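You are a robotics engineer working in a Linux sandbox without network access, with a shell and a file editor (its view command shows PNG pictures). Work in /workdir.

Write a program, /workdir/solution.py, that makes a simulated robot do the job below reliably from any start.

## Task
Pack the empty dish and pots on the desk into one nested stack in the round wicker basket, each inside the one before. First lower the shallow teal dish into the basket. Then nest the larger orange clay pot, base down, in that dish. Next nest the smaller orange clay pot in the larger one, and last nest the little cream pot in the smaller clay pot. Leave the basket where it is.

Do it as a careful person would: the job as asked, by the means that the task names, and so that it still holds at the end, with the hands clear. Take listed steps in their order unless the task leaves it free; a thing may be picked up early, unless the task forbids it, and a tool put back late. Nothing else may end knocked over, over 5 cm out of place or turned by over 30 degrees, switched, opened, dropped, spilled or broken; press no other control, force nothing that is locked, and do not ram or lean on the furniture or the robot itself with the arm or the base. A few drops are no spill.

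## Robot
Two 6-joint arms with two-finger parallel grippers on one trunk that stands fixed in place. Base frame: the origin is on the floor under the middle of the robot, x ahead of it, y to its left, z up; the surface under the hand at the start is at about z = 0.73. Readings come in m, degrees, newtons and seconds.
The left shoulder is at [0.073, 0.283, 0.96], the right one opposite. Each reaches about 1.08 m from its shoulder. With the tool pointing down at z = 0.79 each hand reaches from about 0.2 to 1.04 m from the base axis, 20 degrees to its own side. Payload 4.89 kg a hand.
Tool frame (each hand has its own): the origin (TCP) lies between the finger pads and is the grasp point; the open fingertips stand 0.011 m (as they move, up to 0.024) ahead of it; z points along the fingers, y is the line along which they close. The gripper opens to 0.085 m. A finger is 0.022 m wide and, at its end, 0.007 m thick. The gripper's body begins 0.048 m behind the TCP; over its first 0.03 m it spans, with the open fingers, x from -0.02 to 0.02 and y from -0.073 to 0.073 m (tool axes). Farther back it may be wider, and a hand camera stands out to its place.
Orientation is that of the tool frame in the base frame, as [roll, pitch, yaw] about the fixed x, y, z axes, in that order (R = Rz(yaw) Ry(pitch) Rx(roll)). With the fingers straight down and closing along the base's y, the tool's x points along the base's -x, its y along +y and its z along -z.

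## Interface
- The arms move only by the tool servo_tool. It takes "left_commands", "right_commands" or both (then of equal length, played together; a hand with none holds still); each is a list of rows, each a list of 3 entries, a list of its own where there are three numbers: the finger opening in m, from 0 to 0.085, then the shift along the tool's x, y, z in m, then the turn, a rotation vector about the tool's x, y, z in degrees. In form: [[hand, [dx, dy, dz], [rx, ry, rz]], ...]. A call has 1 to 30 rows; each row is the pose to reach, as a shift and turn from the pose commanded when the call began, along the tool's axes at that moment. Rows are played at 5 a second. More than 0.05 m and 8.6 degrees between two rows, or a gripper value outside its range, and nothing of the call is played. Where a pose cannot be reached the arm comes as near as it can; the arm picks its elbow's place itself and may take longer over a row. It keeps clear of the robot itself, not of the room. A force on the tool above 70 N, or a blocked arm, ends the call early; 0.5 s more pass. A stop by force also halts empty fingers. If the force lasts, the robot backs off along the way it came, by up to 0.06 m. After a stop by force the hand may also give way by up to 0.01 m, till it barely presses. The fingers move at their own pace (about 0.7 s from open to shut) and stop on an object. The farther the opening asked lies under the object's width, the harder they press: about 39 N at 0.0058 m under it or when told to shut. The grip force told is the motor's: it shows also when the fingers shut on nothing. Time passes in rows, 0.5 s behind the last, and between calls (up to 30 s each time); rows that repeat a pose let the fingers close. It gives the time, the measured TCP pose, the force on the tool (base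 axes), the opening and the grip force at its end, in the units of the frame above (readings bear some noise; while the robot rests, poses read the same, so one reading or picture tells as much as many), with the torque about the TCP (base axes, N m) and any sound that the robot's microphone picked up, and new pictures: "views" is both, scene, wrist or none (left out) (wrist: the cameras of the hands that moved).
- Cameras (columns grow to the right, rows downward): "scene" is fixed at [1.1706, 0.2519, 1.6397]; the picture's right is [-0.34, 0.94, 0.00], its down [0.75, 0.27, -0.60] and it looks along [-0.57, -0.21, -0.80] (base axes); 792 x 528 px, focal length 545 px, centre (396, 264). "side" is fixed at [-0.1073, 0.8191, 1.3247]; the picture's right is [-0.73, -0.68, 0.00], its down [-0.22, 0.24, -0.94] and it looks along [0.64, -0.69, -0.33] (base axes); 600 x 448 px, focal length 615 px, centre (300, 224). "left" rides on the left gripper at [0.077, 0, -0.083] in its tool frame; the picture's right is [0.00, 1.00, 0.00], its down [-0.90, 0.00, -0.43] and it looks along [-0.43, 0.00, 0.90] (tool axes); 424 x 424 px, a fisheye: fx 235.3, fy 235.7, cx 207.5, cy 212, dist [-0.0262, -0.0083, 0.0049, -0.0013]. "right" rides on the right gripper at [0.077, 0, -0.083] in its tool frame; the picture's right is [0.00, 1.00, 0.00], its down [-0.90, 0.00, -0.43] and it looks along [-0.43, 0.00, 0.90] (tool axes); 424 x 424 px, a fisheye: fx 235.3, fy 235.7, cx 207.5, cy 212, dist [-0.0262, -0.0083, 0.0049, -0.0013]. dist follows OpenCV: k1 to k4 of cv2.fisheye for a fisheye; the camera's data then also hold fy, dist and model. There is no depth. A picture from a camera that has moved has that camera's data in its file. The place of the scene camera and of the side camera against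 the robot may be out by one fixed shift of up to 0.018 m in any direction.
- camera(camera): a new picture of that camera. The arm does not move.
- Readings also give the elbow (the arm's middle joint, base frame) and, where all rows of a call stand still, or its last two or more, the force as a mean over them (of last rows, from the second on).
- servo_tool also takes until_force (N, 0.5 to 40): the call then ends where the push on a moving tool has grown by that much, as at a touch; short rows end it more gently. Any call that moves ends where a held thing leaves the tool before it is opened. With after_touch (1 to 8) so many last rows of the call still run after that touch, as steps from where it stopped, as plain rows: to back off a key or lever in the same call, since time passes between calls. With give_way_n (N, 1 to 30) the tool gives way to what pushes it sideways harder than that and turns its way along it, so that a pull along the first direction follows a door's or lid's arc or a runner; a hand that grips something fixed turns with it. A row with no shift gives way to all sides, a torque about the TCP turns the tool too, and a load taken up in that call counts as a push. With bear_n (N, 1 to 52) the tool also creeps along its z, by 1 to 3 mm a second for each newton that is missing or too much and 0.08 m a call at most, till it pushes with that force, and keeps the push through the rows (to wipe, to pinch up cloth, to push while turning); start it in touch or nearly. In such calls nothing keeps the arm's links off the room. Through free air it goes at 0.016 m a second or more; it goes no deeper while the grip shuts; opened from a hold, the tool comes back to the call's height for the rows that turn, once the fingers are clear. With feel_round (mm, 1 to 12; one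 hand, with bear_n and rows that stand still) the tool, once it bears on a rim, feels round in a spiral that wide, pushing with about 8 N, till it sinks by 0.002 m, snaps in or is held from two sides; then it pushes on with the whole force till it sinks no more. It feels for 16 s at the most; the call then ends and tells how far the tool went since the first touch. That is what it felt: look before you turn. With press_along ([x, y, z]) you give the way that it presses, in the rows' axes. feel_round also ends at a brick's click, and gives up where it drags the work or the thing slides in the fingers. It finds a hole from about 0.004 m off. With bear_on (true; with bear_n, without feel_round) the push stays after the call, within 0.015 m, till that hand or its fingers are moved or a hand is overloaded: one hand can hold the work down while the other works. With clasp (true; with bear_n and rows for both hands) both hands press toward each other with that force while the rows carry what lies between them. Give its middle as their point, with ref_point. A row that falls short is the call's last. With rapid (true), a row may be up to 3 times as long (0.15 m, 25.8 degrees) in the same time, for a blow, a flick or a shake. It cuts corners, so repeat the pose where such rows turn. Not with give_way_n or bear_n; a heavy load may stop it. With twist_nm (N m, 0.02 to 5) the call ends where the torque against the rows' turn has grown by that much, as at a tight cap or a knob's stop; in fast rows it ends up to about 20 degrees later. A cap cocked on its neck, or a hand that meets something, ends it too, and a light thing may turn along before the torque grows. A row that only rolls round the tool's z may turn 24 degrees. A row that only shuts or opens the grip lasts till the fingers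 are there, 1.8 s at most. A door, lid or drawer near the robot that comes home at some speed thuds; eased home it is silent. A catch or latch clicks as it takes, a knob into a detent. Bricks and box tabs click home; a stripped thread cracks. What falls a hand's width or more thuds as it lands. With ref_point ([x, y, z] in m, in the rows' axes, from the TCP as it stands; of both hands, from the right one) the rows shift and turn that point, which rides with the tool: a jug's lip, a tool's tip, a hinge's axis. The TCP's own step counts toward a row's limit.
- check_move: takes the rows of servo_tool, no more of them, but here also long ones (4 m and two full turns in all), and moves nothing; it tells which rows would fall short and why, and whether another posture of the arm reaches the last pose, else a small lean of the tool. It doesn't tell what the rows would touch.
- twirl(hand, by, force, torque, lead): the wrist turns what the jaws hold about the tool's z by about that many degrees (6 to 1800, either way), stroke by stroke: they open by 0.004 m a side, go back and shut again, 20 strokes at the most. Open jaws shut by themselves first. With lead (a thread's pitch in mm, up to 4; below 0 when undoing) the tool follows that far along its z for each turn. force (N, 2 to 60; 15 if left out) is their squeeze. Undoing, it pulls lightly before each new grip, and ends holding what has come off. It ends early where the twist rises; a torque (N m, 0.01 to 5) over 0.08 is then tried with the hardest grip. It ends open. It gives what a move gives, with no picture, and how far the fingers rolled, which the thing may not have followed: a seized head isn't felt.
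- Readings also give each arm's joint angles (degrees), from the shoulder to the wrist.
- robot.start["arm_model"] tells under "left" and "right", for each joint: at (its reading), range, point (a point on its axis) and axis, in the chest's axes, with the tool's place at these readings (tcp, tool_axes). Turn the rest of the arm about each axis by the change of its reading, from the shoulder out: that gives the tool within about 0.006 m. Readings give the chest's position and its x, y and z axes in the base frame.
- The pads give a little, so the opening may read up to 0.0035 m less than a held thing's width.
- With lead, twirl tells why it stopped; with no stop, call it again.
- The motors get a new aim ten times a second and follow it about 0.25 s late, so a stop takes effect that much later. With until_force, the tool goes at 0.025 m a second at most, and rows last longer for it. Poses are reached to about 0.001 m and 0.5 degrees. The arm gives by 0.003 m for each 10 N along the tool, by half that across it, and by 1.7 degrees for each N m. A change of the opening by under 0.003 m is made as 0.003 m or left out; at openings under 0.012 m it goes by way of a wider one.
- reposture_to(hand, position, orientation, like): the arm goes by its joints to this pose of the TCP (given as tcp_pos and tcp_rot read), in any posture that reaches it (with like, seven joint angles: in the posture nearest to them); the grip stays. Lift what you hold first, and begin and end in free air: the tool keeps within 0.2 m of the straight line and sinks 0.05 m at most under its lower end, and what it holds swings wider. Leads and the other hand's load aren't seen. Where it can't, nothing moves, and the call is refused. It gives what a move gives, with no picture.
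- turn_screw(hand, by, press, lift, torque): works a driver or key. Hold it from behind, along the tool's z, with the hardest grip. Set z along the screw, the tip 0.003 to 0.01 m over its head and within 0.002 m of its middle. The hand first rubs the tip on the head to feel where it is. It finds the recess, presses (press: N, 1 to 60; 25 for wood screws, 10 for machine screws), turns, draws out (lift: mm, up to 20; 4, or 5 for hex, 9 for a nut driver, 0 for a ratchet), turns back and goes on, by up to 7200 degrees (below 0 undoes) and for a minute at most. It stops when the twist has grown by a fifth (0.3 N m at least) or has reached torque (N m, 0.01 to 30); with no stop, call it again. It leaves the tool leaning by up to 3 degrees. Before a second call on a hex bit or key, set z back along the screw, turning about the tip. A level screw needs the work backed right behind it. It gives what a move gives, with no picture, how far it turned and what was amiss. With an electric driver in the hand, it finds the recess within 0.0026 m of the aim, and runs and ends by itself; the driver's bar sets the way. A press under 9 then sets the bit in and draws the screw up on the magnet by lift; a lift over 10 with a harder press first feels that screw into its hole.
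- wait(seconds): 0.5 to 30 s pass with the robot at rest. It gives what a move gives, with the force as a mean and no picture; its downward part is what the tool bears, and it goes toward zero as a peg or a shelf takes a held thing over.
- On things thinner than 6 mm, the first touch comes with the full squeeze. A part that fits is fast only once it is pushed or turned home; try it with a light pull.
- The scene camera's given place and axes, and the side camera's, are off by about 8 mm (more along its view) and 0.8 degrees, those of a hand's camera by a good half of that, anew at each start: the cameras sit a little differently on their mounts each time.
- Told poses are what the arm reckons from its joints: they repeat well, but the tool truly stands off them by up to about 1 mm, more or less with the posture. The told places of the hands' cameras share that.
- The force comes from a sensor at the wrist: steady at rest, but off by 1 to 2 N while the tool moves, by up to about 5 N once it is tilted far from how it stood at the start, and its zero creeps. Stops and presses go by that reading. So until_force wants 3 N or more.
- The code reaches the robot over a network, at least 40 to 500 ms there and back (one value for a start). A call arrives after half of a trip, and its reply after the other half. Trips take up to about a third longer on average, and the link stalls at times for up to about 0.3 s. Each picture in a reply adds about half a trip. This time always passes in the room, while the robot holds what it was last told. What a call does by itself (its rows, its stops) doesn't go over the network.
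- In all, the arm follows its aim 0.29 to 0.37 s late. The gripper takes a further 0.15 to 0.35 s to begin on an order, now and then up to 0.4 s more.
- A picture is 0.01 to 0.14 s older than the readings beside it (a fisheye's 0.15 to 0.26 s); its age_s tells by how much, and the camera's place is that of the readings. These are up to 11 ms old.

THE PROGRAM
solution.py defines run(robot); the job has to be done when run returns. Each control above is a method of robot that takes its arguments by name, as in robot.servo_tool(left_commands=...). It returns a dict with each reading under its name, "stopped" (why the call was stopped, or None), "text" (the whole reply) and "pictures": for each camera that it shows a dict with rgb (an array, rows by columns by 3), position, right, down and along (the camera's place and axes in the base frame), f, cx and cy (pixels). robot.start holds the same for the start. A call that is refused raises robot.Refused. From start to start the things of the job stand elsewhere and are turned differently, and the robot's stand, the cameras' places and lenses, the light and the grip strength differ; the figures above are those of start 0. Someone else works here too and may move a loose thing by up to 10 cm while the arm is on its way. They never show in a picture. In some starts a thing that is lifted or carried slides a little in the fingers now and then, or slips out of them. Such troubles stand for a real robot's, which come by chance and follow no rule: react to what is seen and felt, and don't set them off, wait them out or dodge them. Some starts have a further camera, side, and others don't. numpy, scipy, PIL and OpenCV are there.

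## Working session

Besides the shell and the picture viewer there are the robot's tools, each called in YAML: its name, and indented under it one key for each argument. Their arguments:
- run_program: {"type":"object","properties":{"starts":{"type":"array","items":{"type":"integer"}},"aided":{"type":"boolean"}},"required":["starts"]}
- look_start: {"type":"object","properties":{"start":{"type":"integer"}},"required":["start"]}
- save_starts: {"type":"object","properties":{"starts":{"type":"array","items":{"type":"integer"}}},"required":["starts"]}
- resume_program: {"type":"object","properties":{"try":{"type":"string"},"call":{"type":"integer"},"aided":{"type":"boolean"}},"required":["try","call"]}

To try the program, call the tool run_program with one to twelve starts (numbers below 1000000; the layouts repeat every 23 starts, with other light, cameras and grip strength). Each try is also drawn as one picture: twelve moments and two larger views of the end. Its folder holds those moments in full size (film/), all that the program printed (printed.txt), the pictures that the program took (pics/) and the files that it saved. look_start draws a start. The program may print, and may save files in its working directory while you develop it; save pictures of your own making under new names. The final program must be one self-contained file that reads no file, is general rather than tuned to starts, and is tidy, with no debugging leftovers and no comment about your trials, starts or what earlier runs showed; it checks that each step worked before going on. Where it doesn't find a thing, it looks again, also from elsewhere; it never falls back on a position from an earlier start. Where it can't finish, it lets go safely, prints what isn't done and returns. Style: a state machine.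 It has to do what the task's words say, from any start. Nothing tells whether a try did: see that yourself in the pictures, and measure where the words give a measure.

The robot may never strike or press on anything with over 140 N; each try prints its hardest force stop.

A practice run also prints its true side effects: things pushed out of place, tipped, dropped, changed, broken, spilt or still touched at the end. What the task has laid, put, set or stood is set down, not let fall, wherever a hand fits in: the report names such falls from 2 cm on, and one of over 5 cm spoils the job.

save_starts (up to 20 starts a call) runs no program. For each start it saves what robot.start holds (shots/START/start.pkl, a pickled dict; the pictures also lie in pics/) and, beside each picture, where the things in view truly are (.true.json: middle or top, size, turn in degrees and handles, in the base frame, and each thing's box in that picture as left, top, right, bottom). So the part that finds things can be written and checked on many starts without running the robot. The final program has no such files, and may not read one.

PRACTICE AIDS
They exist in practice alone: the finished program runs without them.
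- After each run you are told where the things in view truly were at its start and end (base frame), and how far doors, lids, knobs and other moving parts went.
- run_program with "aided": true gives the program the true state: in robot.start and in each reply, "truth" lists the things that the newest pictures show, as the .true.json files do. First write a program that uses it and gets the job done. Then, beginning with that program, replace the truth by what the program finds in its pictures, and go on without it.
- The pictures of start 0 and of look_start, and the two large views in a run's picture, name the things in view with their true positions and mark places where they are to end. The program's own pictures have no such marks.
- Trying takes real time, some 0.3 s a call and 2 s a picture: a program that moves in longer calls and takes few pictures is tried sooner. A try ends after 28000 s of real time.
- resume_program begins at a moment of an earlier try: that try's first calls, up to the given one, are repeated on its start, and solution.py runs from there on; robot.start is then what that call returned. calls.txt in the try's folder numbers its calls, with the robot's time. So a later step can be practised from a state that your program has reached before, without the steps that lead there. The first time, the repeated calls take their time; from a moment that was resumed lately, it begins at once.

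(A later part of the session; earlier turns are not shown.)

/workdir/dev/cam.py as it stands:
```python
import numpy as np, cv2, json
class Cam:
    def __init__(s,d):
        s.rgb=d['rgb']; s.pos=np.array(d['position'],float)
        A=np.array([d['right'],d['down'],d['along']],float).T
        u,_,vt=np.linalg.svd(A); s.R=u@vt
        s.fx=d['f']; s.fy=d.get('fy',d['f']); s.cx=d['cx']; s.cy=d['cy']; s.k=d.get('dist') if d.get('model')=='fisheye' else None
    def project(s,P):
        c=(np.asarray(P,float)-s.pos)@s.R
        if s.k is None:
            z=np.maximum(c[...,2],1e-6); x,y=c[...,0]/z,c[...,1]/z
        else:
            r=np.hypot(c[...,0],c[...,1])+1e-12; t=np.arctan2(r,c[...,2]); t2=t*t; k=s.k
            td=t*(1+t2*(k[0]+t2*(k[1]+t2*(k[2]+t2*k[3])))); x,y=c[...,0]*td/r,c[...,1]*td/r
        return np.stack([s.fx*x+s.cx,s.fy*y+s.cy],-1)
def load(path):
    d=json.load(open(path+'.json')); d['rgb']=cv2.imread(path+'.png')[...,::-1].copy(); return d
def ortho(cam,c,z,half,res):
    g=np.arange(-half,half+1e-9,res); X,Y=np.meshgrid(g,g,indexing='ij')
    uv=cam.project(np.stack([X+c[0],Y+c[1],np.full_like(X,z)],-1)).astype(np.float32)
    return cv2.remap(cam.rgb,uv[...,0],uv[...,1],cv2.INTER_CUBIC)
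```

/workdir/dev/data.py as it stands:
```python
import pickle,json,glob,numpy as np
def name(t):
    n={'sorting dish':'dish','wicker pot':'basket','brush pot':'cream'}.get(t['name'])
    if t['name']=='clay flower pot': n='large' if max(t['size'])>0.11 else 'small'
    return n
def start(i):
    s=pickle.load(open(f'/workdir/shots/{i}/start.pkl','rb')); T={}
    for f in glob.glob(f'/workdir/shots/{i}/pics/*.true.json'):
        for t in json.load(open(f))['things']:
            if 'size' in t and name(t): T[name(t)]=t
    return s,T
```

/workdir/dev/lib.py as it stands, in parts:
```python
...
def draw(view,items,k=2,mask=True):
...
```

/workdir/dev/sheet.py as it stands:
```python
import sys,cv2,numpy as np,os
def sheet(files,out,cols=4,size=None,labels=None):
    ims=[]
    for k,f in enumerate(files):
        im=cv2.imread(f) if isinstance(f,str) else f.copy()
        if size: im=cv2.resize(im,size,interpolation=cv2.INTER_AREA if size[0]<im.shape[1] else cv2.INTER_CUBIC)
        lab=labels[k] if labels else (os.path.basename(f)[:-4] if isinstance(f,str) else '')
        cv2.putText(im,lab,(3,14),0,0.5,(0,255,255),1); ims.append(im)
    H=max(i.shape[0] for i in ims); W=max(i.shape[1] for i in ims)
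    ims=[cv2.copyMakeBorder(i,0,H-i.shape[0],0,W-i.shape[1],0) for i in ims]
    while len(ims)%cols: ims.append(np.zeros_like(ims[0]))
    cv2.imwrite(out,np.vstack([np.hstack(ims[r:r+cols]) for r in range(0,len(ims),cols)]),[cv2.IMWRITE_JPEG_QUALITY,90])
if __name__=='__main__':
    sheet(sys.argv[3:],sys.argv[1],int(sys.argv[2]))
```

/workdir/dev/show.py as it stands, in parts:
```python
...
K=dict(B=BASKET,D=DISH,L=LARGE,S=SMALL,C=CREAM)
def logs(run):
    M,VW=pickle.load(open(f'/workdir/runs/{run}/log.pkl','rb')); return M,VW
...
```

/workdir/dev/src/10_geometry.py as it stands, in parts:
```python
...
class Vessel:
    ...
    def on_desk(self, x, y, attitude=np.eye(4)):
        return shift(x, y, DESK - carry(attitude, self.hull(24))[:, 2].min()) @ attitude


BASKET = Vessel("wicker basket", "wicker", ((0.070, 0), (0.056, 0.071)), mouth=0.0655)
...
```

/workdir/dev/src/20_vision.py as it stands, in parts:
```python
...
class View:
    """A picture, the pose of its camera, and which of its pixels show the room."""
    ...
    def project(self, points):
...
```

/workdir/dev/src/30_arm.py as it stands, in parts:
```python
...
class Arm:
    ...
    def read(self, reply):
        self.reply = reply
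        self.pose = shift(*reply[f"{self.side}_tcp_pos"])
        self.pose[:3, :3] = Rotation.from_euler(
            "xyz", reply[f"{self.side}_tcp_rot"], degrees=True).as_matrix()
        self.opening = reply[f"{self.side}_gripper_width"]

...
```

```bash
cd /workdir && cat dev/src/40_plan.py dev/src/50_job.py
```

```text
# ---------------------------------------------------------------- planning

BLOCKED = 100.0  # a cost from here on cannot be carried out
SPINS = np.array([turn(z=angle) for angle in range(0, 360, 10)])
DISH_TIP = 28    # the dish goes in far edge first, which leaves room for the outer finger


@dataclass
class Plan:
    arm: Arm
    side: int
    grip: np.ndarray  # the tool in the vessel's frame
    pick: np.ndarray  # the tool's pose at the grasp
    cost: float


@dataclass
class Goal:
    seat: np.ndarray  # where the vessel is to rest
    entry: float      # from how far above it is lowered
    hosts: tuple      # what it goes into; nothing on the desk

    def release(self, vessel, side, grip):
        """The tool's pose in the seat's frame as the vessel is let go."""
        if vessel is DISH and self.hosts:
            return shift(y=side * 0.004, z=0.013) @ turn(x=-side * DISH_TIP) @ grip
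        return grip


class Planner:
    def __init__(self, arms, room):
        self.arms, self.room = arms, room

    def strain(self, arm, poses, opening, ignore=(), load=None):
        """A cost for each row of poses: it grows as reach and clearance run out."""
        spare, roll, _ = arm.posture(poses)
        spare, roll = spare.min(-1), np.abs(roll).max(-1)
        centres, radii = arm.balls(poses, opening, load)
        gaps = self.room.distance(centres, ignore)
        idle = next(other for other in self.arms if other is not arm)
        for centre, radius in zip(*idle.balls(idle.home, OPEN)):
            gaps = np.minimum(gaps, np.linalg.norm(centres - centre, axis=-1) - radius - 0.04)
        gap = (gaps - radii).min((-1, -2))
        over_desk = (centres[..., 2] - radii).min((-1, -2)) - DESK
        cost = 4 * ramp(spare, 0.04, 0) ** 2 + 5 * ramp(gap, 0.035, 0) ** 2 + (roll / 130) ** 2
        faults = np.maximum(0, [0.006 - spare, -gap, -over_desk, (roll - 140) / 1000]).sum(0)
        return cost + BLOCKED * ((faults > 0) + 10 * faults)

    def best_spin(self, arm, frame, grip, lifts, opening, ignore):
        """The cheapest tool pose for a grip, turned about the axis of a vessel's frame."""
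        poses = frame @ SPINS @ grip
        stack = np.stack([shift(z=lift) @ poses for lift in lifts], 1)
        costs = self.strain(arm, stack, opening, ignore) + 8 * ramp(-poses[:, 2, 2], 0.8, 0) ** 2
        costs += BLOCKED * (poses[:, 1, 1] < -0.9)
        return poses[costs.argmin()], costs.min()

    def put(self, arm, vessel, side, grip, goal):
        return self.best_spin(arm, goal.seat, goal.release(vessel, side, grip), (0, goal.entry),
                              vessel.held[1], (vessel, *goal.hosts))

    def transfer(self, vessel, place, goal, ignore=()):
        """The arm and grip that best take a vessel from a place to a goal."""
        leans = (-55, -45, -35, 35, 45, 55) if tilt(place) > 45 else (0, 10, 18, 26)
        plans = []
        for arm, side, lean in product(self.arms, (1, -1) if vessel.wall else (1,), leans):
            grip = grasp(vessel, side, lean)
            pick, take = self.best_spin(arm, place, grip, (0, 0.04, 0.09), vessel.approach,
                                        (vessel, *ignore))
            cost = take + self.put(arm, vessel, side, grip, goal)[1] + min(abs(lean) / 20, 1.5) ** 2
            plans.append(Plan(arm, side, grip, pick, cost))
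        return min(plans, key=lambda plan: plan.cost)

    def free_spots(self, vessel, stands):
        """Clear places on the desk, between those where vessels have stood."""
        for (a, b), share in product(combinations_with_replacement(stands, 2), (0.33, 0.67)):
            seat = vessel.on_desk(*(a + share * (b - a))[:2, 3])
            if self.room.distance(carry(seat, vessel.hull(8)), [vessel]).min() > 0.03:
                yield Goal(seat, 0.05, ())

    def route(self, arm, goal, floor, ignore=(), load=None):
        """The cheapest of several ways from where the tool is to a goal, no lower than a floor."""
        options = []
        for rise, back in product((0, 0.03, 0.06, 0.10, 0.16), (0, 0.08, 0.18)):
            first, last = (at_height(pose, max(pose[2, 3], floor + rise)) for pose in (arm.pose, goal))
            middle = shift(x=-back) @ blend(first, last, [0.5])[0]
            shares = np.linspace(0, 1, 9)
            poses = np.concatenate([blend(first, middle, shares), blend(middle, last, shares)])
            cost = self.strain(arm, poses[None], arm.opening, ignore, load)[0] + 6 * rise + 4 * back
            options.append((cost, [first, middle, last, goal] if back else [first, last, goal]))
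        return min(options, key=lambda option: option[0])[1]


# ---------------------------------------------------------------- the job

class State(Enum):
    SURVEY = auto()
    SELECT = auto()
    SEARCH = auto()
    PLAN = auto()
    APPROACH = auto()
    GRIP = auto()
    LIFT = auto()
    CARRY = auto()
    AIM = auto()
    LOWER = auto()
    RELEASE = auto()
    CHECK = auto()
    LOST = auto()
    PUT_BACK = auto()
    GIVE_UP = auto()
    FINISH = auto()
    DONE = auto()


# x, y toward the arm's own side, z, and the turn toward that side
LOOKOUTS = ((0.68, 0.22, 1.04, -75), (0.80, 0.22, 1.10, 0), (0.74, 0.02, 1.04, 75), (0.64, 0.10, 1.02, 0))
TRAVEL = DESK + 0.18  # the empty hand crosses the desk no lower than this
HOVER = 0.08
MOST_VISITS = 9       # to one state, for one vessel


class Job:
    """The state machine. Each state is the method of its name and returns the next state."""

    def __init__(self, robot):
        self.robot = robot
        self.arms = [Arm(robot, side) for side in ("left", "right")]
        self.room, self.stack = Room(), [BASKET]
        self.places = self.room.places
        self.eyes = Eyes(robot, self.room, self.stack)
        self.planner = Planner(self.arms, self.room)
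        self.stands = []      # where vessels have stood on the desk
        self.vessel = None    # the one that is being nested
        self.wanted = None    # the one that is being searched for
        self.choice = None    # the plan for taking it
        self.goal = None
        self.origin = None    # where it was taken from
        self.held = None      # the tool in its frame, while it is held
        self.put = None       # the tool's pose for letting it go
        self.trouble = ""
        self.visits = {}

    def run(self):
        state = State.SURVEY
        while state is not State.DONE:
            self.visits[state] = self.visits.get(state, 0) + 1
            if self.visits[state] > MOST_VISITS and state not in (State.GIVE_UP, State.FINISH):
                state = self.fail(State.GIVE_UP, f"too many attempts to {state.name.lower()}")
            try:
                state = getattr(self, state.name.lower())()
            except self.robot.Refused as refusal:
                ending = state in (State.GIVE_UP, State.FINISH)
                state = self.fail(State.DONE if ending else State.GIVE_UP, f"refused: {refusal}")
        left = [vessel.name for vessel in NEST if vessel not in self.stack]
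        print(f"Not nested: {', '.join(left)} ({self.trouble})." if left else "All are nested in the basket.")

    # ---- helpers

    def fail(self, state, trouble):
        self.trouble = trouble
        print(f"{self.vessel.name if self.vessel else 'survey'}: {trouble}")
        return state

    def miss(self, vessel):
        self.wanted = self.eyes.face() if vessel in self.stack else vessel
        return self.fail(State.SEARCH, f"the {self.wanted.name} is not where it was")

    def lookouts(self, arm):
        return [shift(x, y * arm.outward, z) @ turn(z=angle * arm.outward) @ DOWN
                for x, y, z, angle in LOOKOUTS]

    def travel(self, pose, opening=OPEN):
        self.arm.grip = opening
        return self.arm.move(*self.planner.route(self.arm, pose, TRAVEL))

    def use(self, arm):
        if arm is not self.arm:
            self.travel(self.arm.home)
            self.arm = arm

    def seat_in_stack(self):
        vessel, host = self.vessel, self.places[self.stack[-1]]
        seat = host @ shift(z=vessel.seat)
        if vessel is LARGE:
            foot = host @ shift(z=vessel.seat - vessel.height)
            seat = shift(*foot[:3, 3]) @ shift(z=vessel.height)
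        top = max(self.places[member][2, 3] for member in self.stack)
        return Goal(seat, top + 0.018 + vessel.height - seat[2, 3], tuple(self.stack))

    def is_holding(self):
        least, most = self.vessel.held
        return least < self.arm.opening < most

    def see_held(self, view):
        """Measure how the vessel hangs in the fingers; True where it is there."""
        seen = self.eyes.in_hand(self.vessel, self.arm.pose @ inv(self.held), view)
        if seen.good:
            self.held = inv(seen.pose) @ self.arm.pose
            self.places[self.vessel] = seen.pose
        return seen.good and self.is_holding()

    def held_move(self, *way, step=0.03):
        arrived = self.arm.move(*way, step=step)
        self.places[self.vessel] = self.arm.pose @ inv(self.held)
        return arrived

    # ---- states

    def survey(self):
        """Look over the desk with both hands, calibrate their cameras and map the room."""
        shots = [(arm.side, self.robot.start["pictures"][arm.side], arm.pose, arm.opening) for arm in self.arms]
        self.arms[1].move(self.arms[1].home)
        for arm in self.arms:
            for pose in self.lookouts(arm):
                arm.move(pose)
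                shots.append(self.eyes.shoot(arm))
            arm.move(arm.home)
        self.eyes.guess_places([self.eyes.develop(shot) for shot in shots])
        self.eyes.calibrate(shots)
        self.room.carve([self.eyes.develop(shot) for shot in shots])
        self.stands = list(self.places.values())
        return State.SELECT

    def select(self):
        if len(self.stack) == len(NEST):
            return State.FINISH
        self.vessel, self.visits = NEST[len(self.stack)], {}
        return State.PLAN

    def search(self):
        """Look for a vessel from one lookout after the other."""
        vessel = self.wanted
        for arm in sorted(self.arms, key=lambda arm: arm is not self.arm):
            self.use(arm)
            for pose in self.lookouts(arm)[::-1]:
                self.travel(pose)
                views = [self.eyes.look(arm)]
                if self.eyes.find(vessel, views):
                    return State.PLAN
                if vessel in (LARGE, SMALL, CREAM) and self.eyes.find(vessel, views, lying=True):
                    return State.PLAN
        return self.fail(State.GIVE_UP, f"the {vessel.name} cannot be found")

    def plan(self):
        """Choose arm and grip; go by way of a free spot where no one grip will do."""
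        for vessel in (BASKET, self.vessel):
            if vessel not in self.places:
                return self.miss(vessel)
        vessel, place, final = self.vessel, self.places[self.vessel], self.seat_in_stack()
        around = self.stack if apart(place, final.seat) < BASKET.radius else ()
        self.goal, self.choice = final, self.planner.transfer(vessel, place, final, around)
        if self.choice.cost >= BLOCKED or tilt(place) > 45:
            options = []
            for goal in self.planner.free_spots(vessel, self.stands):
                first = self.planner.transfer(vessel, place, goal, around)
                onward = self.planner.transfer(vessel, goal.seat, final)
                options.append((first.cost + onward.cost + 5 * apart(place, goal.seat), goal, first))
            if not options or min(cost for cost, _, _ in options) >= BLOCKED:
                return self.fail(State.GIVE_UP, "no hand can reach it clear of other things")
            _, self.goal, self.choice = min(options, key=lambda option: option[0])
        self.origin = place
        return State.APPROACH

    def approach(self):
        """Come down to the grasp in two stages, looking again at each."""
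        vessel, pick = self.vessel, self.choice.pick
        self.use(self.choice.arm)
        for stage in range(2):
            if not (self.arm.move(pick @ shift(z=-0.035)) if stage
                    else self.travel(raised(pick, HOVER), vessel.approach)):
                return self.fail(State.PLAN, "the hand did not get there")
            if not self.eyes.follow(self.eyes.look(self.arm), vessel):
                return self.miss(vessel)
            moved = (self.places[vessel] - self.origin)[:3, 3]
            if np.linalg.norm(moved) > 0.012:
                return self.fail(State.PLAN, "it has been moved")
            pick = shift(*moved) @ self.choice.pick
        self.choice.pick, self.origin = pick, self.places[vessel]
        return State.GRIP

    def grip(self):
        arm = self.arm
        if arm.feel(self.choice.pick) > 0.004:
            arm.move(self.choice.pick @ shift(z=-0.04))
            return self.fail(State.PLAN, "the fingers met something")
        self.held = inv(self.origin) @ arm.pose
        self.held[:3, :3] = self.choice.grip[:3, :3]
        self.held[:3, 3] = self.choice.grip[:3, 3]
        arm.set_fingers(0)
        return State.LIFT if self.is_holding() else State.LOST

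    def lift(self):
        if self.held_move(raised(self.arm.pose, 0.025), step=0.01) and self.see_held(self.eyes.look(self.arm)):
            return State.CARRY
        return State.PUT_BACK if self.is_holding() else State.LOST

    def carry(self):
        vessel, goal = self.vessel, self.goal
        self.put = self.planner.put(self.arm, vessel, self.choice.side, self.held, goal)[0]
        above = raised(self.put, goal.entry)
        way = self.planner.route(self.arm, above, above[2, 3], [vessel], carry(inv(self.held), vessel.hull(8)))
        if self.held_move(*way):
            return State.AIM
        return State.PUT_BACK if self.is_holding() else State.LOST

    def aim(self):
        """Look at the held vessel and at the stack, and line them up."""
        vessel, view = self.vessel, self.eyes.look(self.arm)
        if not self.see_held(view):
            return State.PUT_BACK if self.is_holding() else State.LOST
        if self.goal.hosts:
            host, before = self.stack[-1], self.goal.seat
            view.clear = view.without(vessel, self.places[vessel])
            if not self.eyes.follow(view, host, vessel):
                self.wanted = self.eyes.face()
                return self.fail(State.PUT_BACK, "the stack is not where it was")
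            if host is not self.eyes.face():
                seen = self.eyes.in_stack(host, self.places[host], [view], (0.002, 0, 0))
                if seen.good:
                    self.places[host] = seen.pose
            self.goal = self.seat_in_stack()
            if apart(before, self.goal.seat) > 0.02:
                return self.fail(State.CARRY, "the stack has been moved")
        grip = self.goal.release(vessel, self.choice.side, self.held)
        spin = yaw(inv(self.goal.seat) @ self.put) - yaw(grip)
        self.put = self.goal.seat @ turn(z=spin) @ grip
        above = raised(self.put, self.goal.entry)
        far_off = steps(self.arm.pose, above, 0.008, 5) > 1
        if not self.held_move(above, step=0.015):
            return State.PUT_BACK if self.is_holding() else State.LOST
        return State.AIM if far_off else State.LOWER

    def lower(self):
        """Go down until the vessel bears, or as far as the fingers have room."""
        vessel, arm, above = self.vessel, self.arm, self.arm.pose
        end = raised(self.put, -0.008 if vessel is not DISH else -0.004)
        if self.goal.hosts:
            tips = carry(inv(self.places[self.goal.hosts[-1]]) @ end, tip_corners(arm.opening))
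            end = raised(end, max(0, -vessel.dip - tips[:, 2].min()))
        short = arm.feel(end)
        self.places[vessel] = arm.pose @ inv(self.held)
        if not self.is_holding():
            return State.LOST
        if short > 0.018:
            self.held_move(above, step=0.015)
            return self.fail(State.AIM, "it caught on the way down")
        return State.RELEASE

    def release(self):
        arm = self.arm
        arm.set_fingers(arm.opening + self.vessel.loosen)
        self.held = None
        arm.move(raised(arm.pose, 0.03), step=0.006)
        arm.move(raised(arm.pose, HOVER - 0.03))
        return State.CHECK

    def check(self):
        """See that the vessel rests upright in its seat."""
        vessel, view = self.vessel, self.eyes.look(self.arm)
        if not self.goal.hosts:
            self.places[vessel] = self.goal.seat
            return State.PLAN if self.eyes.follow(view, vessel) else self.miss(vessel)
        self.places[vessel] = self.goal.seat
        self.eyes.follow(view, self.stack[-1], vessel)
        seat = self.seat_in_stack().seat
        seen = self.eyes.in_stack(vessel, seat, [view], (0.004, 0.005, 4))
        off = (inv(seat) @ seen.pose)[:3, 3]
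        if seen.good and np.linalg.norm(off[:2]) < 0.014 and abs(off[2]) < 0.015 and tilt(seen.pose) < 12:
            self.places[vessel] = seen.pose
            self.stack.append(vessel)
            return State.SELECT
        return self.fail(State.GIVE_UP, "it does not sit in its place")

    def lost(self):
        """The fingers are empty: open them, draw back and look where the vessel is."""
        self.fail(State.LOST, "it is not in the fingers")
        vessel, arm = self.vessel, self.arm
        self.held = None
        arm.set_fingers(vessel.approach)
        arm.move(raised(arm.pose, 0.05))
        self.places[vessel] = vessel.on_desk(*self.places[vessel][:2, 3])
        return State.PLAN if self.eyes.follow(self.eyes.look(arm), vessel) else self.miss(vessel)

    def put_back(self):
        return self.fail(State.GIVE_UP, "put back")

    def give_up(self):
        """Set down what is held."""
        if self.held is not None:
            self.arm.feel(at_height(self.arm.pose, DESK + 0.02))
            self.arm.set_fingers(self.arm.opening + self.vessel.loosen)
            self.held = None
            self.arm.move(raised(self.arm.pose, 0.05), step=0.01)
        return State.FINISH

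    def finish(self):
        self.travel(self.arm.home)
        return State.DONE


def run(robot):
    Job(robot).run()
```

```bash
cd /workdir && cat dev/log.py dev/lib.py dev/show.py; ls runs shots | head -80
```

```text
# ======== development logging only ========
import pickle as _pk
_N={'sorting dish':DISH,'wicker pot':BASKET,'brush pot':CREAM}; _S={BASKET:'B',DISH:'D',LARGE:'L',SMALL:'S',CREAM:'C'}
class _R:
    def __init__(s,r): s._r=r; s.start=r.start; s.Refused=r.Refused; s.T={}; s.clock=0; s.n=0; s.calls=[]; s._note(r.start)
    def _note(s,r):
        s.clock=r.get('clock',s.clock)
        for t in r.get('truth') or []:
            if 'size' not in t: continue
            n=_N.get(t['name'])
            if t['name']=='clay flower pot': n=LARGE if max(t['size'])>0.11 else SMALL
            if n: s.T[n]=t
        if r.get('stopped') and 'as much as was asked' not in r['stopped']: print('    STOP',r['stopped'][:200])
        if 'sound' in r.get('text','') and 'heard' in str(r.keys()): print('    SOUND',[v for k,v in r.items() if 'heard' in k])
    def __getattr__(s,k):
        f=getattr(s._r,k)
        def g(**a):
            r=f(**a); s.n+=1; s._note(r); return r
        return g
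_meas=measure; _M=[]; _VW=[]; _cur=[None]
def measure(vessel,guess,views,slack,others=None,sunk=False):
    m=_meas(vessel,guess,views,slack,others,sunk); j=_cur[0]
    if j is not None and j.vessel is not None:
        ids=[]
        for w in views:
            if not hasattr(w,'id'): w.id=len(_VW); _VW.append(getattr(w,'shot',None))
            ids.append(w.id)
        _M.append(dict(v=_S[vessel],guess=guess,views=ids,slack=slack,others={_S[k]:p for k,p in (others or {}).items()},sunk=sunk,pose=m.pose,support=m.support,seen=m.seen,state=j._state,cur=_S[j.vessel],truth={_S[k]:t for k,t in j.robot.T.items()}))
    return m
_dev=Eyes.develop
def _develop(s,shot):
    w=_dev(s,shot); w.shot=(shot[1],s.mounts[shot[0]],shot[2],shot[3]); return w
Eyes.develop=_develop
def _wrap(name):
    f=getattr(Job,name)
    def g(j):
        j._state=name; n0=len(_M); out=f(j); R=j.robot; a=j.arm
        def desc(v):
            if v not in j.places: return _S[v]+':?'
            p=j.places[v]; c=(p@shift(z=-v.height/2))[:3,3]; t=R.T.get(v)
            ms=[m for m in _M[n0:] if m['v']==_S[v]]
            q=' q%.2f/%.2f'%(ms[-1]['support'],ms[-1]['seen']) if ms else ''
            if t is None: return '%s %s t%.0f%s'%(_S[v],c.round(3),tilt(p),q)
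            return '%s %s t%s err%s t%.0f%s'%(_S[v],t['centre'],t['tilt'],((c-t['centre'])*1000).round().astype(int).tolist(),tilt(p),q)
        vs=list(NEST) if name in('survey','finish') else [] if name in ('select','plan') else [j.vessel]+([NEST[NEST.index(j.vessel)-1]] if name in('aim','check','release','lower') else [])
        x=''
        if name=='plan' and j.choice: x='%s cost %.2f side %d tooltilt %.0f roll %.0f hosts %d'%(j.choice.arm.side,j.choice.cost,j.choice.side,tilt(j.choice.pick@DOWN),j.choice.arm.posture(j.choice.pick)[1],len(j.goal.hosts))
        if name=='lower': x='dz %.1f'%(1000*(a.pose-j.put)[2,3])
        if name!='select': print('%3d %5.1f %-8s'%(R.n,R.clock,name),' | '.join(desc(v) for v in vs),'w%.1f'%(a.opening*1000),'f%s'%np.round(a.reply[a.side+'_contact_force'],0).astype(int).tolist(),x)
        return out
    setattr(Job,name,g)
for _s in State:
    if _s is not State.DONE: _wrap(_s.name.lower())
def run(robot):
    np.set_printoptions(suppress=True,precision=4)
    j=Job(_R(robot)); _cur[0]=j
    try: j.run()
    finally:
        _pk.dump((_M,_VW),open('log.pkl','wb')); print('\n'*40)
import sys,glob; sys.path.insert(0,'/workdir/dev')
exec(''.join(open(f).read() for f in sorted(glob.glob('/workdir/dev/src/*.py'))))
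from data import start
from cam import load
from sheet import sheet
np.set_printoptions(suppress=True,precision=4,linewidth=200)
V=dict(basket=BASKET,dish=DISH,large=LARGE,small=SMALL,cream=CREAM)
def tool_of(r,side):
    p=shift(*r[f'{side}_tcp_pos']); p[:3,:3]=Rotation.from_euler('xyz',r[f'{side}_tcp_rot'],degrees=True).as_matrix(); return p
def views_of(s):
    return {n:(View(p,np.eye(4),tool_of(s,n),s[n+'_gripper_width']) if n in('left','right') else View(p)) for n,p in s['pictures'].items()}
def draw(view,items,k=2,mask=True):
    im=view.picture['rgb'][...,::-1].copy(); im=cv2.resize(im,None,fx=k,fy=k,interpolation=cv2.INTER_CUBIC)
    if mask:
        c,_=cv2.findContours(cv2.resize((view.clear>0.5).astype(np.uint8),None,fx=k,fy=k),cv2.RETR_LIST,cv2.CHAIN_APPROX_NONE); cv2.drawContours(im,c,-1,(255,0,255),1)
    for it in items:
        v,pose=it[:2]; sunk=it[2] if len(it)>2 else False; others=it[3] if len(it)>3 else {}
        rows,_=edge_offsets(v,pose,view,0.0015,others,sunk)
        for r in rows:
            u=(view.project(r[:3])+0.5)*k-0.5; ok=r[7]>0.5 and abs(r[6])<1.8*r[8]
            cv2.circle(im,(int(u[0]*8),int(u[1]*8)),8,(0,255,0) if ok else (255,0,0),-1,cv2.LINE_AA,3)
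    return im
from lib import *
import pickle
K=dict(B=BASKET,D=DISH,L=LARGE,S=SMALL,C=CREAM)
def logs(run):
    M,VW=pickle.load(open(f'/workdir/runs/{run}/log.pkl','rb')); return M,VW
def redo(m,VW):
    vs=[View(*VW[i]) for i in m['views']]
    return vs,measure(K[m['v']],m['guess'],vs,m['slack'],{K[k]:p for k,p in m['others'].items()},m['sunk'])
def tile(m,VW,crop=True):
    vs,r=redo(m,VW); w=vs[0]
    im=draw(w,[(K[m['v']],r.pose,m['sunk'],{K[k]:p for k,p in m['others'].items()})])
    im=im[100:700,124:724].copy() if crop else im
    cv2.putText(im,'%s %s q%.2f/%.2f t%.0f'%(m['state'],m['v'],r.support,r.seen,tilt(r.pose)),(3,40),0,0.7,(255,0,0),2)
    return im
if __name__=='__main__':
    ims=[]
    for spec in sys.argv[1:]:
        run,states,vs=spec.split(':')[:3]; M,VW=logs(run)
        sel=[m for m in M if m['state'] in states.split(',') and m['v'] in vs]
        if len(spec.split(':'))>3: sel=[m for m in sel if m['cur'] in spec.split(':')[3]]
        ims+=[tile(m,VW) for m in sel]
    print(len(ims)); sheet(ims[:12],'out/a.jpg',min(4,len(ims)),(500,500))
runs:
003_start0
004_start3
005_start3
006_start3
007_start3
008_start1
008_start22
008_start4
009_start16
009_start22
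009_start33
009_start6
010_start22
010_start33
011_start1
012_start1
012_start22
012_start4

shots:
0
1
10
11
12
13
14
15
16
17
18
19
2
20
21
22
23
24
25
26
27
28
29
3
30
31
32
33
34
35
36
37
38
39
4
5
6
7
8
9
```

```bash
cd /workdir && python3 - <<'E'
p='dev/log.py'; s=open(p).read()
s=s.replace("import pickle as _pk\n","import pickle as _pk\n_F=open('log.txt','w'); _print=print\ndef print(*a):\n    _print(*a,file=_F,flush=True)\n")
s=s.replace("; print('\\n'*40)","")
open(p,'w').write(s)
E
cd dev && python3 show.py 012_start1:approach,aim:B:D 012_start4:approach,aim:B:D 012_start22:approach,aim:B:D; ls ../runs/012_start1; cat ../runs/012_start1/printed.txt | head -70
```

```text
10
calls.txt
film
film.png
log.pkl
pics
printed.txt
solution.py
 19  42.1 survey   B [0.903, -0.078, 0.766] t0 err[-3, -2, -1] t0 | D [0.789, 0.41, 0.748] t0 err[-2, -2, 0] t0 | L [0.66, -0.18, 0.781] t0 err[-1, -2, 0] t0 | S [0.713, 0.175, 0.771] t0 err[-1, -2, 0] t0 | C [0.629, 0.062, 0.765] t0 err[0, -2, 0] t0 w85.1 f[0, -1, 0] 
 19  42.1 plan      w85.1 f[0, -1, 0] left cost 1.25 side -1 tooltilt 35 roll -5 hosts 1
 23  55.2 approach D [0.789, 0.41, 0.748] t0 err[0, -2, 0] t0 q0.75/0.89 w25.9 f[-1, 0, 0] 
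 25  60.1 grip     D [0.789, 0.41, 0.749] t1 err[0, -2, -1] t0 w4.8 f[0, 0, 0] 
 27  62.0 lift     D [0.789, 0.41, 0.774] t2 err[1, -2, -1] t2 q0.95/0.75 w4.8 f[0, 0, -2] 
 28  68.7 carry    D [0.901, -0.074, 0.854] t28 err[1, -1, -2] t28 w4.8 f[1, 0, -2] 
 30  70.2 aim      D [0.912, -0.079, 0.853] t29 err[0, -1, -1] t28 q0.95/0.75 | B [0.903, -0.078, 0.766] t0 err[9, -7, -1] t0 q0.69/0.67 w4.8 f[0, 0, -2] 
 32  71.7 aim      D [0.91, -0.078, 0.854] t29 err[0, -1, -2] t28 q0.94/0.75 | B [0.903, -0.078, 0.766] t0 err[7, -6, -1] t0 q0.82/0.71 w4.8 f[1, -1, -2] 
 33  76.3 lower    D [0.911, -0.079, 0.768] t28 err[0, -2, -2] t28 | B [0.91, -0.083, 0.766] t0 err[0, -1, -1] t0 w3.3 f[1, 0, 0] dz -1.9
 36  82.5 release  D [0.909, -0.083, 0.753] t0 err[2, 2, 13] t28 | B [0.908, -0.082, 0.766] t0 err[2, -2, -1] t0 w11.8 f[1, 0, -1] 
 37  82.5 check    D [0.909, -0.083, 0.753] t0 err[1, -2, -2] t0 q1.00/1.00 | B [0.908, -0.082, 0.766] t0 err[1, -1, -1] t0 q0.88/1.00 w11.8 f[1, 0, -1] 
 37  82.5 plan      w11.8 f[1, 0, -1] right cost 0.02 side 1 tooltilt 15 roll 9 hosts 2
 42  95.3 approach L [0.66, -0.18, 0.781] t0 err[0, 0, 0] t0 q1.00/0.89 w36.3 f[-1, -1, 0] 
 44 100.0 grip     L [0.654, -0.18, 0.782] t0 err[6, 0, -1] t0 w10.7 f[0, -1, 0] 
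 46 101.9 lift     L [0.653, -0.183, 0.802] t6 err[1, 0, 0] t5 q0.97/0.77 w10.0 f[-1, -2, -3] 
 47 106.8 carry    L [0.909, -0.086, 0.87] t1 err[1, 0, 0] t0 w10.0 f[0, -2, -3] 
 49 108.4 aim      L [0.908, -0.083, 0.87] t1 err[0, -1, 1] t0 q0.97/0.77 | D [0.909, -0.083, 0.753] t0 err[0, -1, -2] t0 q1.00/0.56 w10.0 f[-1, -1, -3] 
 50 112.2 lower    L [0.909, -0.083, 0.801] t1 err[1, 0, 0] t0 | D [0.909, -0.083, 0.753] t0 err[0, -1, -2] t0 w10.0 f[-1, -1, -2] dz 2.3
 53 118.6 release  L [0.909, -0.083, 0.801] t1 err[1, 0, 0] t0 | D [0.909, -0.083, 0.753] t0 err[0, -1, -2] t0 w27.8 f[-1, -2, 0] 
 54 118.6 check    L [0.909, -0.083, 0.801] t1 err[0, 0, -1] t0 q1.00/0.88 | D [0.909, -0.083, 0.753] t0 err[1, -1, -2] t0 w27.8 f[-1, -2, 0] 
 54 118.6 plan      w27.8 f[-1, -2, 0] right cost 0.28 side 1 tooltilt 10 roll 1 hosts 3
 58 124.3 approach S [0.713, 0.175, 0.771] t0 err[0, 0, 0] t0 q1.00/0.87 w27.8 f[0, -1, 0] 
 60 129.0 grip     S [0.712, 0.172, 0.771] t0 err[1, 3, 0] t0 w8.9 f[-1, -1, 1] 
 62 130.9 lift     S [0.713, 0.17, 0.794] t3 err[0, 1, 0] t3 q0.98/0.76 w8.5 f[-1, -1, -3] 
 63 136.2 carry    S [0.91, -0.083, 0.91] t1 err[0, 0, 0] t0 w8.5 f[0, 0, -2] 
 65 137.7 aim      S [0.909, -0.082, 0.91] t1 err[0, -1, 1] t0 q0.95/0.32 | L [0.909, -0.083, 0.801] t1 err[0, 0, -1] t0 q0.96/0.65 w8.5 f[0, 0, -2] 
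 66 141.8 lower    S [0.911, -0.082, 0.827] t1 err[0, -1, 1] t0 | L [0.909, -0.083, 0.801] t1 err[0, 0, -1] t0 w8.5 f[0, 0, -2] dz 31.7
 69 148.0 release  S [0.908, -0.085, 0.807] t3 err[3, 2, 21] t0 | L [0.909, -0.083, 0.801] t1 err[0, 0, -1] t0 w15.9 f[0, -1, -1] 
 70 148.0 check    S [0.908, -0.085, 0.807] t3 err[2, 0, -2] t2 q1.00/1.00 | L [0.909, -0.083, 0.801] t1 err[1, -1, -1] t0 q1.00/1.00 w15.9 f[0, -1, -1] 
 70 148.0 plan      w15.9 f[0, -1, -1] right cost 0.81 side 1 tooltilt 18 roll -0 hosts 4
 74 154.5 approach C [0.629, 0.062, 0.765] t0 err[-1, 0, 0] t0 q0.99/1.00 w78.1 f[0, -1, -1] 
 76 159.1 grip     C [0.629, 0.062, 0.765] t0 err[-1, 0, 0] t0 w51.1 f[1, -2, 0] 
 78 161.1 lift     C [0.629, 0.062, 0.79] t0 err[-1, -2, 1] t1 q1.00/0.68 w51.1 f[0, -1, -2] 
 79 166.4 carry    C [0.911, -0.083, 0.902] t2 err[-1, -2, 2] t2 w51.1 f[1, 0, -3] 
 81 167.8 aim      C [0.911, -0.084, 0.903] t2 err[-1, -1, 2] t2 q1.00/0.68 | S [0.908, -0.085, 0.807] t3 err[2, 1, -2] t2 q1.00/0.72 w51.1 f[1, -1, -3] 
 82 171.8 lower    C [0.912, -0.084, 0.827] t2 err[-2, 0, 2] t2 | S [0.908, -0.085, 0.807] t3 err[2, 1, -2] t2 w51.1 f[0, -1, -3] dz 22.1
 85 177.8 release  C [0.908, -0.084, 0.808] t3 err[2, 0, 21] t2 | S [0.908, -0.085, 0.807] t3 err[2, 1, -2] t2 w57.0 f[0, 0, -1] 
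 86 177.8 check    C [0.908, -0.084, 0.808] t3 err[-1, -1, 2] t3 q1.00/1.00 | S [0.908, -0.085, 0.807] t3 err[2, 1, -2] t2 w57.0 f[0, 0, -1] 
 87 183.9 finish   B [0.908, -0.082, 0.766] t0 err[-2, -4, -1] t0 | D [0.909, -0.083, 0.753] t0 err[1, -1, -2] t0 | L [0.909, -0.083, 0.801] t1 err[1, 0, -1] t0 | S [0.908, -0.085, 0.807] t3 err[2, 1, -2] t2 | C [0.908, -0.084, 0.808] t3 err[-1, -1, 2] t3 w84.7 f[0, 0, -1] 
All are nested in the basket.
```

View /workdir/dev/out/a.jpg

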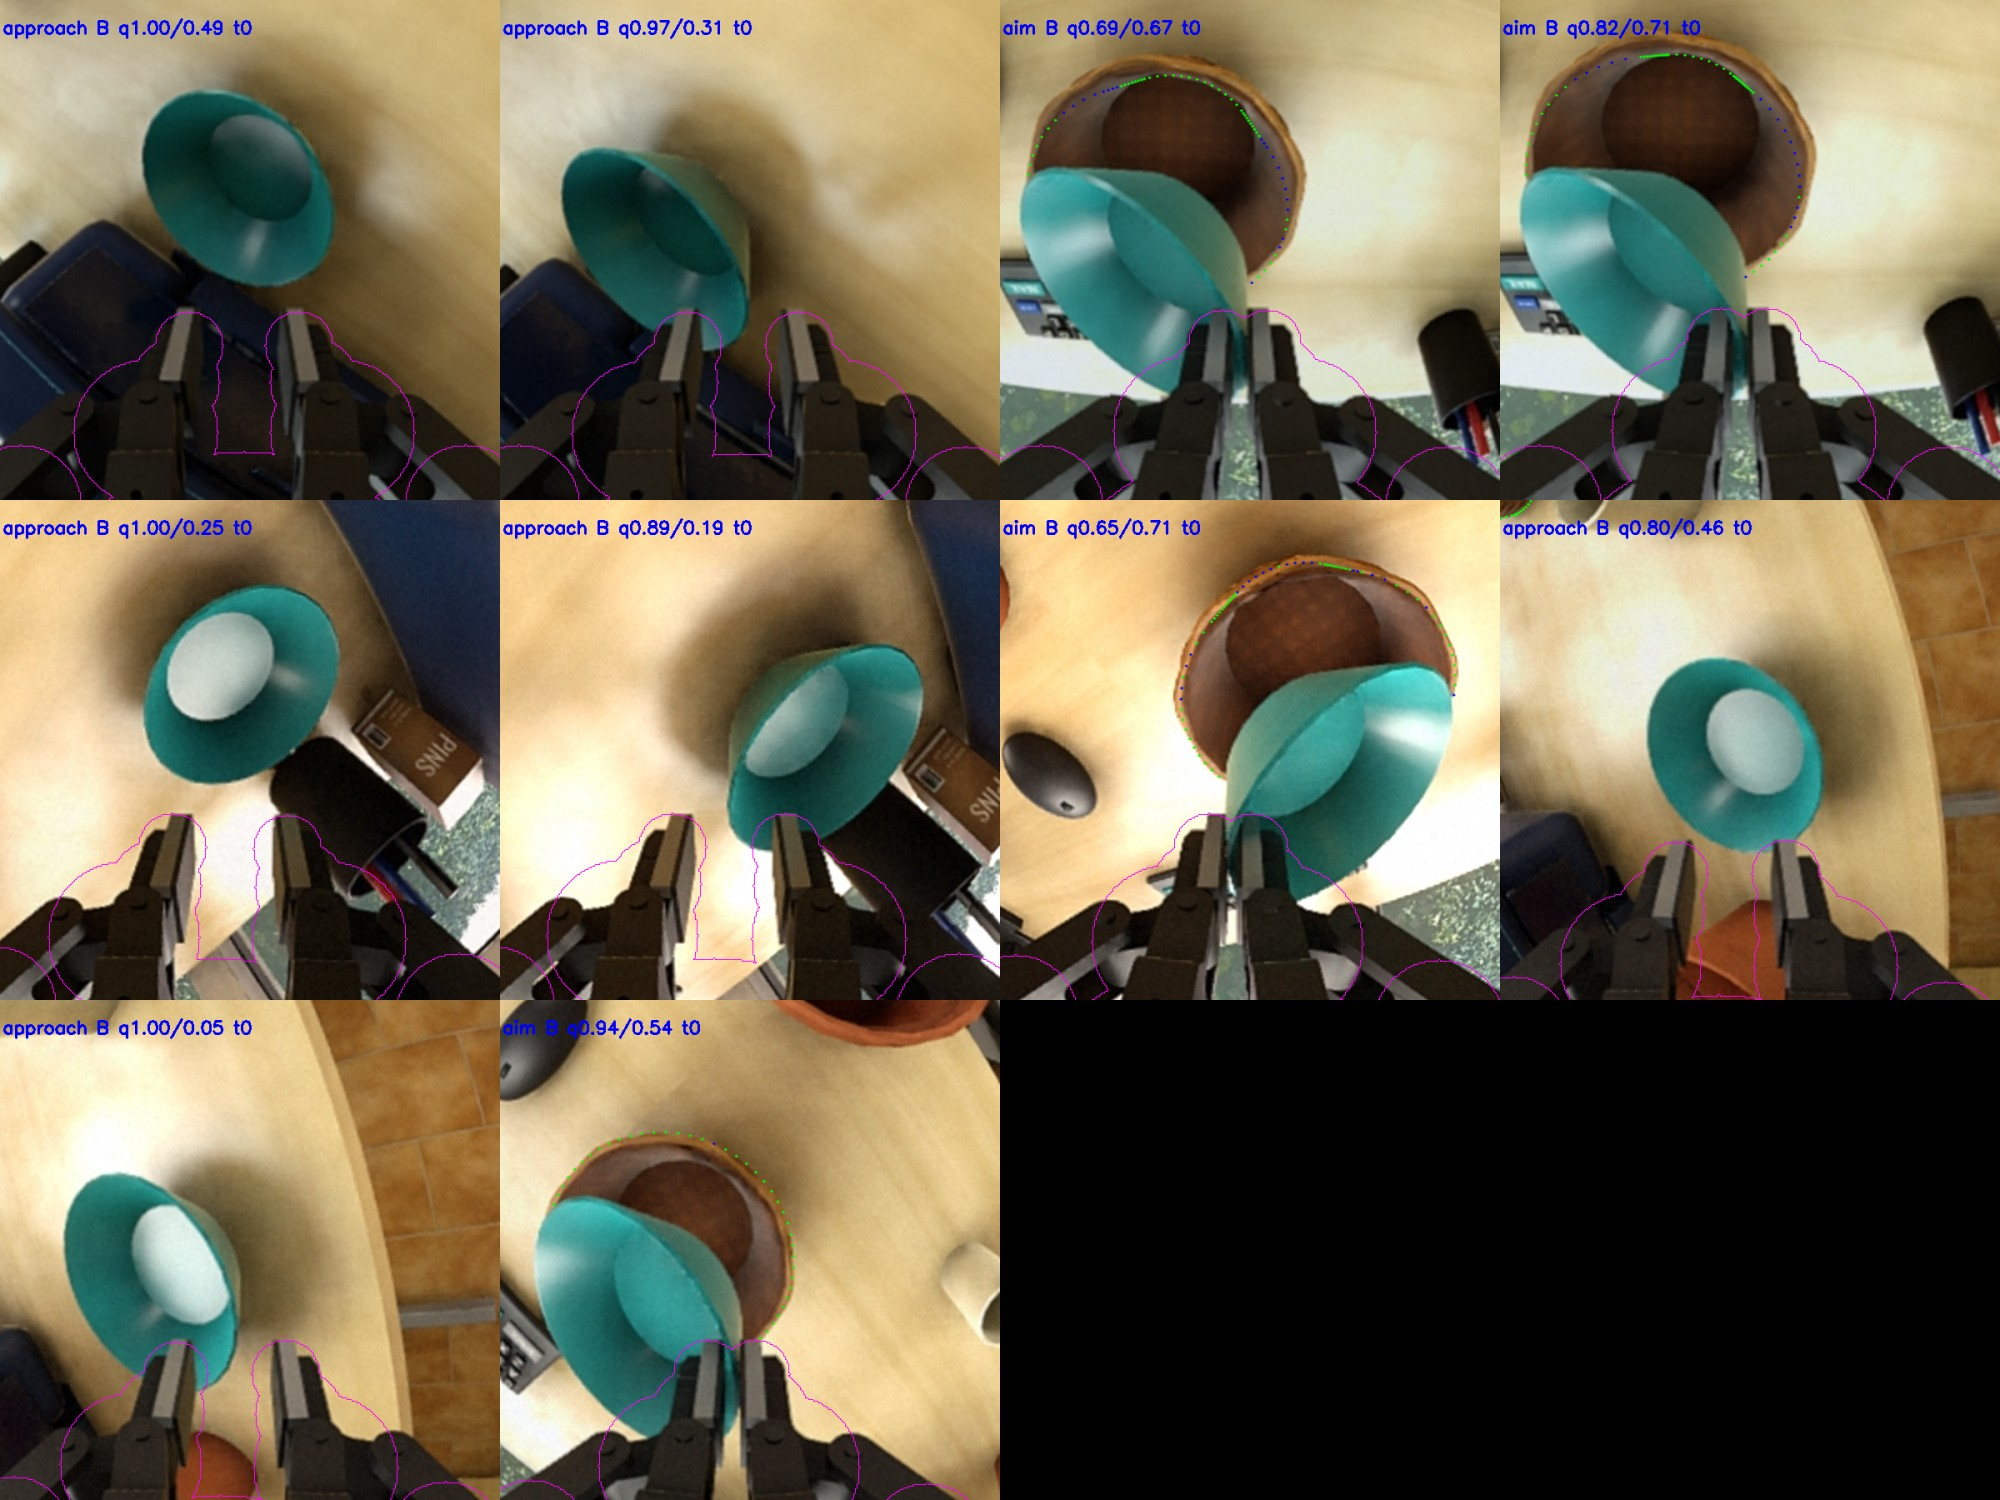

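```bash
cd /workdir/dev && cat > t11.py <<'E'
import sys
from show import *
import lib
G=lib.__dict__
def cases(runs,letter):
    out=[]
    for run in runs:
        M,VW=logs(run)
        seen=set()
        for m in M:
            if m['v']==letter and letter in m['truth'] and m['seen']>0.4 and m['views'][0] not in seen and m['state'] in('aim','check','approach'):
                seen.add(m['views'][0]); out.append((run,m,[View(*VW[i]) for i in m['views']]))
    return out
if __name__=='__main__':
    runs=sys.argv[1:]
    C=cases(runs,'B'); print(len(C))
    rng=np.random.default_rng(0)
    for name,c in dict(old=[0.45,-0.3,-1.0],hue=[1.7,-3,1.3],mix1=[1.5,-2.2,0.3],mix2=[1.7,-2.7,0.7],red=[1.2,-1.6,0],mix3=[1.1,-1.5,-0.2]).items():
        G['BROWNER']=np.array(c); E=[];Q=[];A=[]
        for run,m,vs in C:
            t=np.array(m['truth']['B']['centre'])
            for k in range(4):
                g=BASKET.on_desk(*(t[:2]+0.005*np.array([np.cos(k*1.57),np.sin(k*1.57)])))
                r=G['measure'](BASKET,g,vs,m['slack'],{K[k]:p for k,p in m['others'].items()},False)
                E.append(np.linalg.norm(r.pose[:2,3]-t[:2])*1000);Q.append(r.support);A.append(m['state']=='aim' and m['cur']=='D')
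        E,Q,A=map(np.array,(E,Q,A))
        print(name,'all med %.1f p90 %.1f max %.1f q %.2f/%.2f'%(np.median(E),np.percentile(E,90),E.max(),Q.mean(),Q.min()),'| aim',E[A].round(0).astype(int).tolist(),Q[A].mean().round(2))
E
python3 t11.py 012_start1 012_start4 012_start22
```

```text
18
old all med 3.8 p90 5.8 max 11.8 q 0.89/0.63 | aim [12, 12, 5, 12, 9, 4, 4, 4, 4, 4, 4, 4, 9, 9, 4, 4] 0.79
hue all med 3.5 p90 5.5 max 8.5 q 0.91/0.64 | aim [4, 4, 4, 4, 4, 4, 4, 4, 1, 2, 2, 2, 4, 4, 4, 4] 0.91
mix1 all med 3.6 p90 4.9 max 9.6 q 0.94/0.65 | aim [4, 4, 4, 4, 10, 4, 4, 4, 2, 2, 2, 2, 4, 4, 4, 4] 0.96
mix2 all med 3.5 p90 5.0 max 9.6 q 0.94/0.65 | aim [4, 4, 4, 4, 10, 4, 4, 4, 2, 2, 2, 2, 4, 4, 4, 4] 0.96
red all med 3.6 p90 4.8 max 9.6 q 0.94/0.62 | aim [4, 4, 4, 4, 10, 4, 4, 4, 2, 2, 2, 2, 4, 4, 4, 4] 0.96
mix3 all med 3.6 p90 4.8 max 11.8 q 0.93/0.64 | aim [12, 4, 4, 4, 10, 4, 4, 4, 2, 2, 2, 2, 4, 4, 4, 4] 0.93
```

```bash
cd /workdir/dev && cat > t12.py <<'E'
from t11 import *
G['BROWNER']=np.array([1.7,-2.7,0.7])
C=cases(sys.argv[1:],'B'); ims=[]
for run,m,vs in C:
    T=m['truth']['B']; t=np.array(T['centre'])
    o={K[k]:p for k,p in m['others'].items()}
    r=G['measure'](BASKET,BASKET.on_desk(*t[:2]),vs,m['slack'],o,False)
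    e=(r.pose[:2,3]-t[:2])*1000; d=(vs[0].eye-r.pose[:3,3])
    print(run,m['state'],m['cur'],e.round(1),'%.2f %.2f'%(r.support,r.seen),'eye',d.round(2),{k:v for k,v in T.items() if k in('turn','size')})
    if r.seen>0.6:
        im=draw(vs[0],[(BASKET,r.pose,False,o)],k=3); u=(vs[0].project(r.pose[:3,3])*3).astype(int).clip(330,424*3-330)
        ims.append(im[u[1]-330:u[1]+330,u[0]-330:u[0]+330])
sheet(ims[:6],'out/a.jpg',3,(600,600))
E
python3 t12.py 012_start1 012_start4 012_start22
```

```text
012_start1 approach D [ 4.  -5.1] 0.97 0.50 eye [-0.25  0.54  0.1 ] {'size': [0.14, 0.133, 0.071]}
012_start1 aim D [-4.3 -0.4] 0.99 0.71 eye [-0.1   0.04  0.16] {'size': [0.14, 0.133, 0.071]}
012_start1 aim D [-4.  -0.4] 0.97 0.65 eye [-0.09  0.03  0.16] {'size': [0.14, 0.133, 0.071]}
012_start1 check D [ 0.4 -0.8] 0.89 1.00 eye [-0.1   0.04  0.15] {'size': [0.14, 0.133, 0.071]}
012_start1 aim L [-2.7 -2.9] 0.99 0.56 eye [-0.07 -0.08  0.2 ] {'size': [0.14, 0.133, 0.071]}
012_start1 check L [-2.2 -3.4] 1.00 0.51 eye [-0.07 -0.08  0.21] {'size': [0.14, 0.133, 0.071]}
012_start4 aim D [-1.7 -0.2] 0.96 0.72 eye [-0.11  0.02  0.16] {'size': [0.14, 0.133, 0.071]}
012_start4 check D [ 2.7 -0.3] 0.95 1.00 eye [-0.1   0.02  0.15] {'size': [0.14, 0.133, 0.071]}
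012_start4 approach L [-1.2  1.3] 0.88 0.64 eye [-0.23 -0.25  0.18] {'size': [0.14, 0.133, 0.071]}
012_start4 approach L [-2.3  0. ] 0.66 0.45 eye [-0.23 -0.25  0.14] {'size': [0.14, 0.133, 0.071]}
012_start4 aim L [-2.8 -2.2] 1.00 0.54 eye [-0.08 -0.06  0.19] {'size': [0.14, 0.133, 0.071]}
012_start4 check L [-2.5 -2.4] 1.00 0.51 eye [-0.08 -0.06  0.2 ] {'size': [0.14, 0.133, 0.071]}
012_start22 approach D [2.9 0.4] 0.92 0.46 eye [-0.28  0.28  0.12] {'size': [0.14, 0.133, 0.071]}
012_start22 aim D [-3.8 -1. ] 0.96 0.54 eye [-0.09 -0.03  0.19] {'size': [0.14, 0.133, 0.071]}
012_start22 check D [ 0.4 -1.4] 0.83 0.83 eye [-0.09 -0.04  0.18] {'size': [0.14, 0.133, 0.071]}
012_start22 approach L [-4.4 -3.2] 0.98 0.50 eye [-0.27 -0.14  0.19] {'size': [0.14, 0.133, 0.071]}
012_start22 aim L [-2.3 -3.2] 1.00 0.71 eye [-0.08 -0.07  0.2 ] {'size': [0.14, 0.133, 0.071]}
012_start22 check L [-2.1 -2.7] 1.00 0.51 eye [-0.08 -0.07  0.21] {'size': [0.14, 0.133, 0.071]}
```

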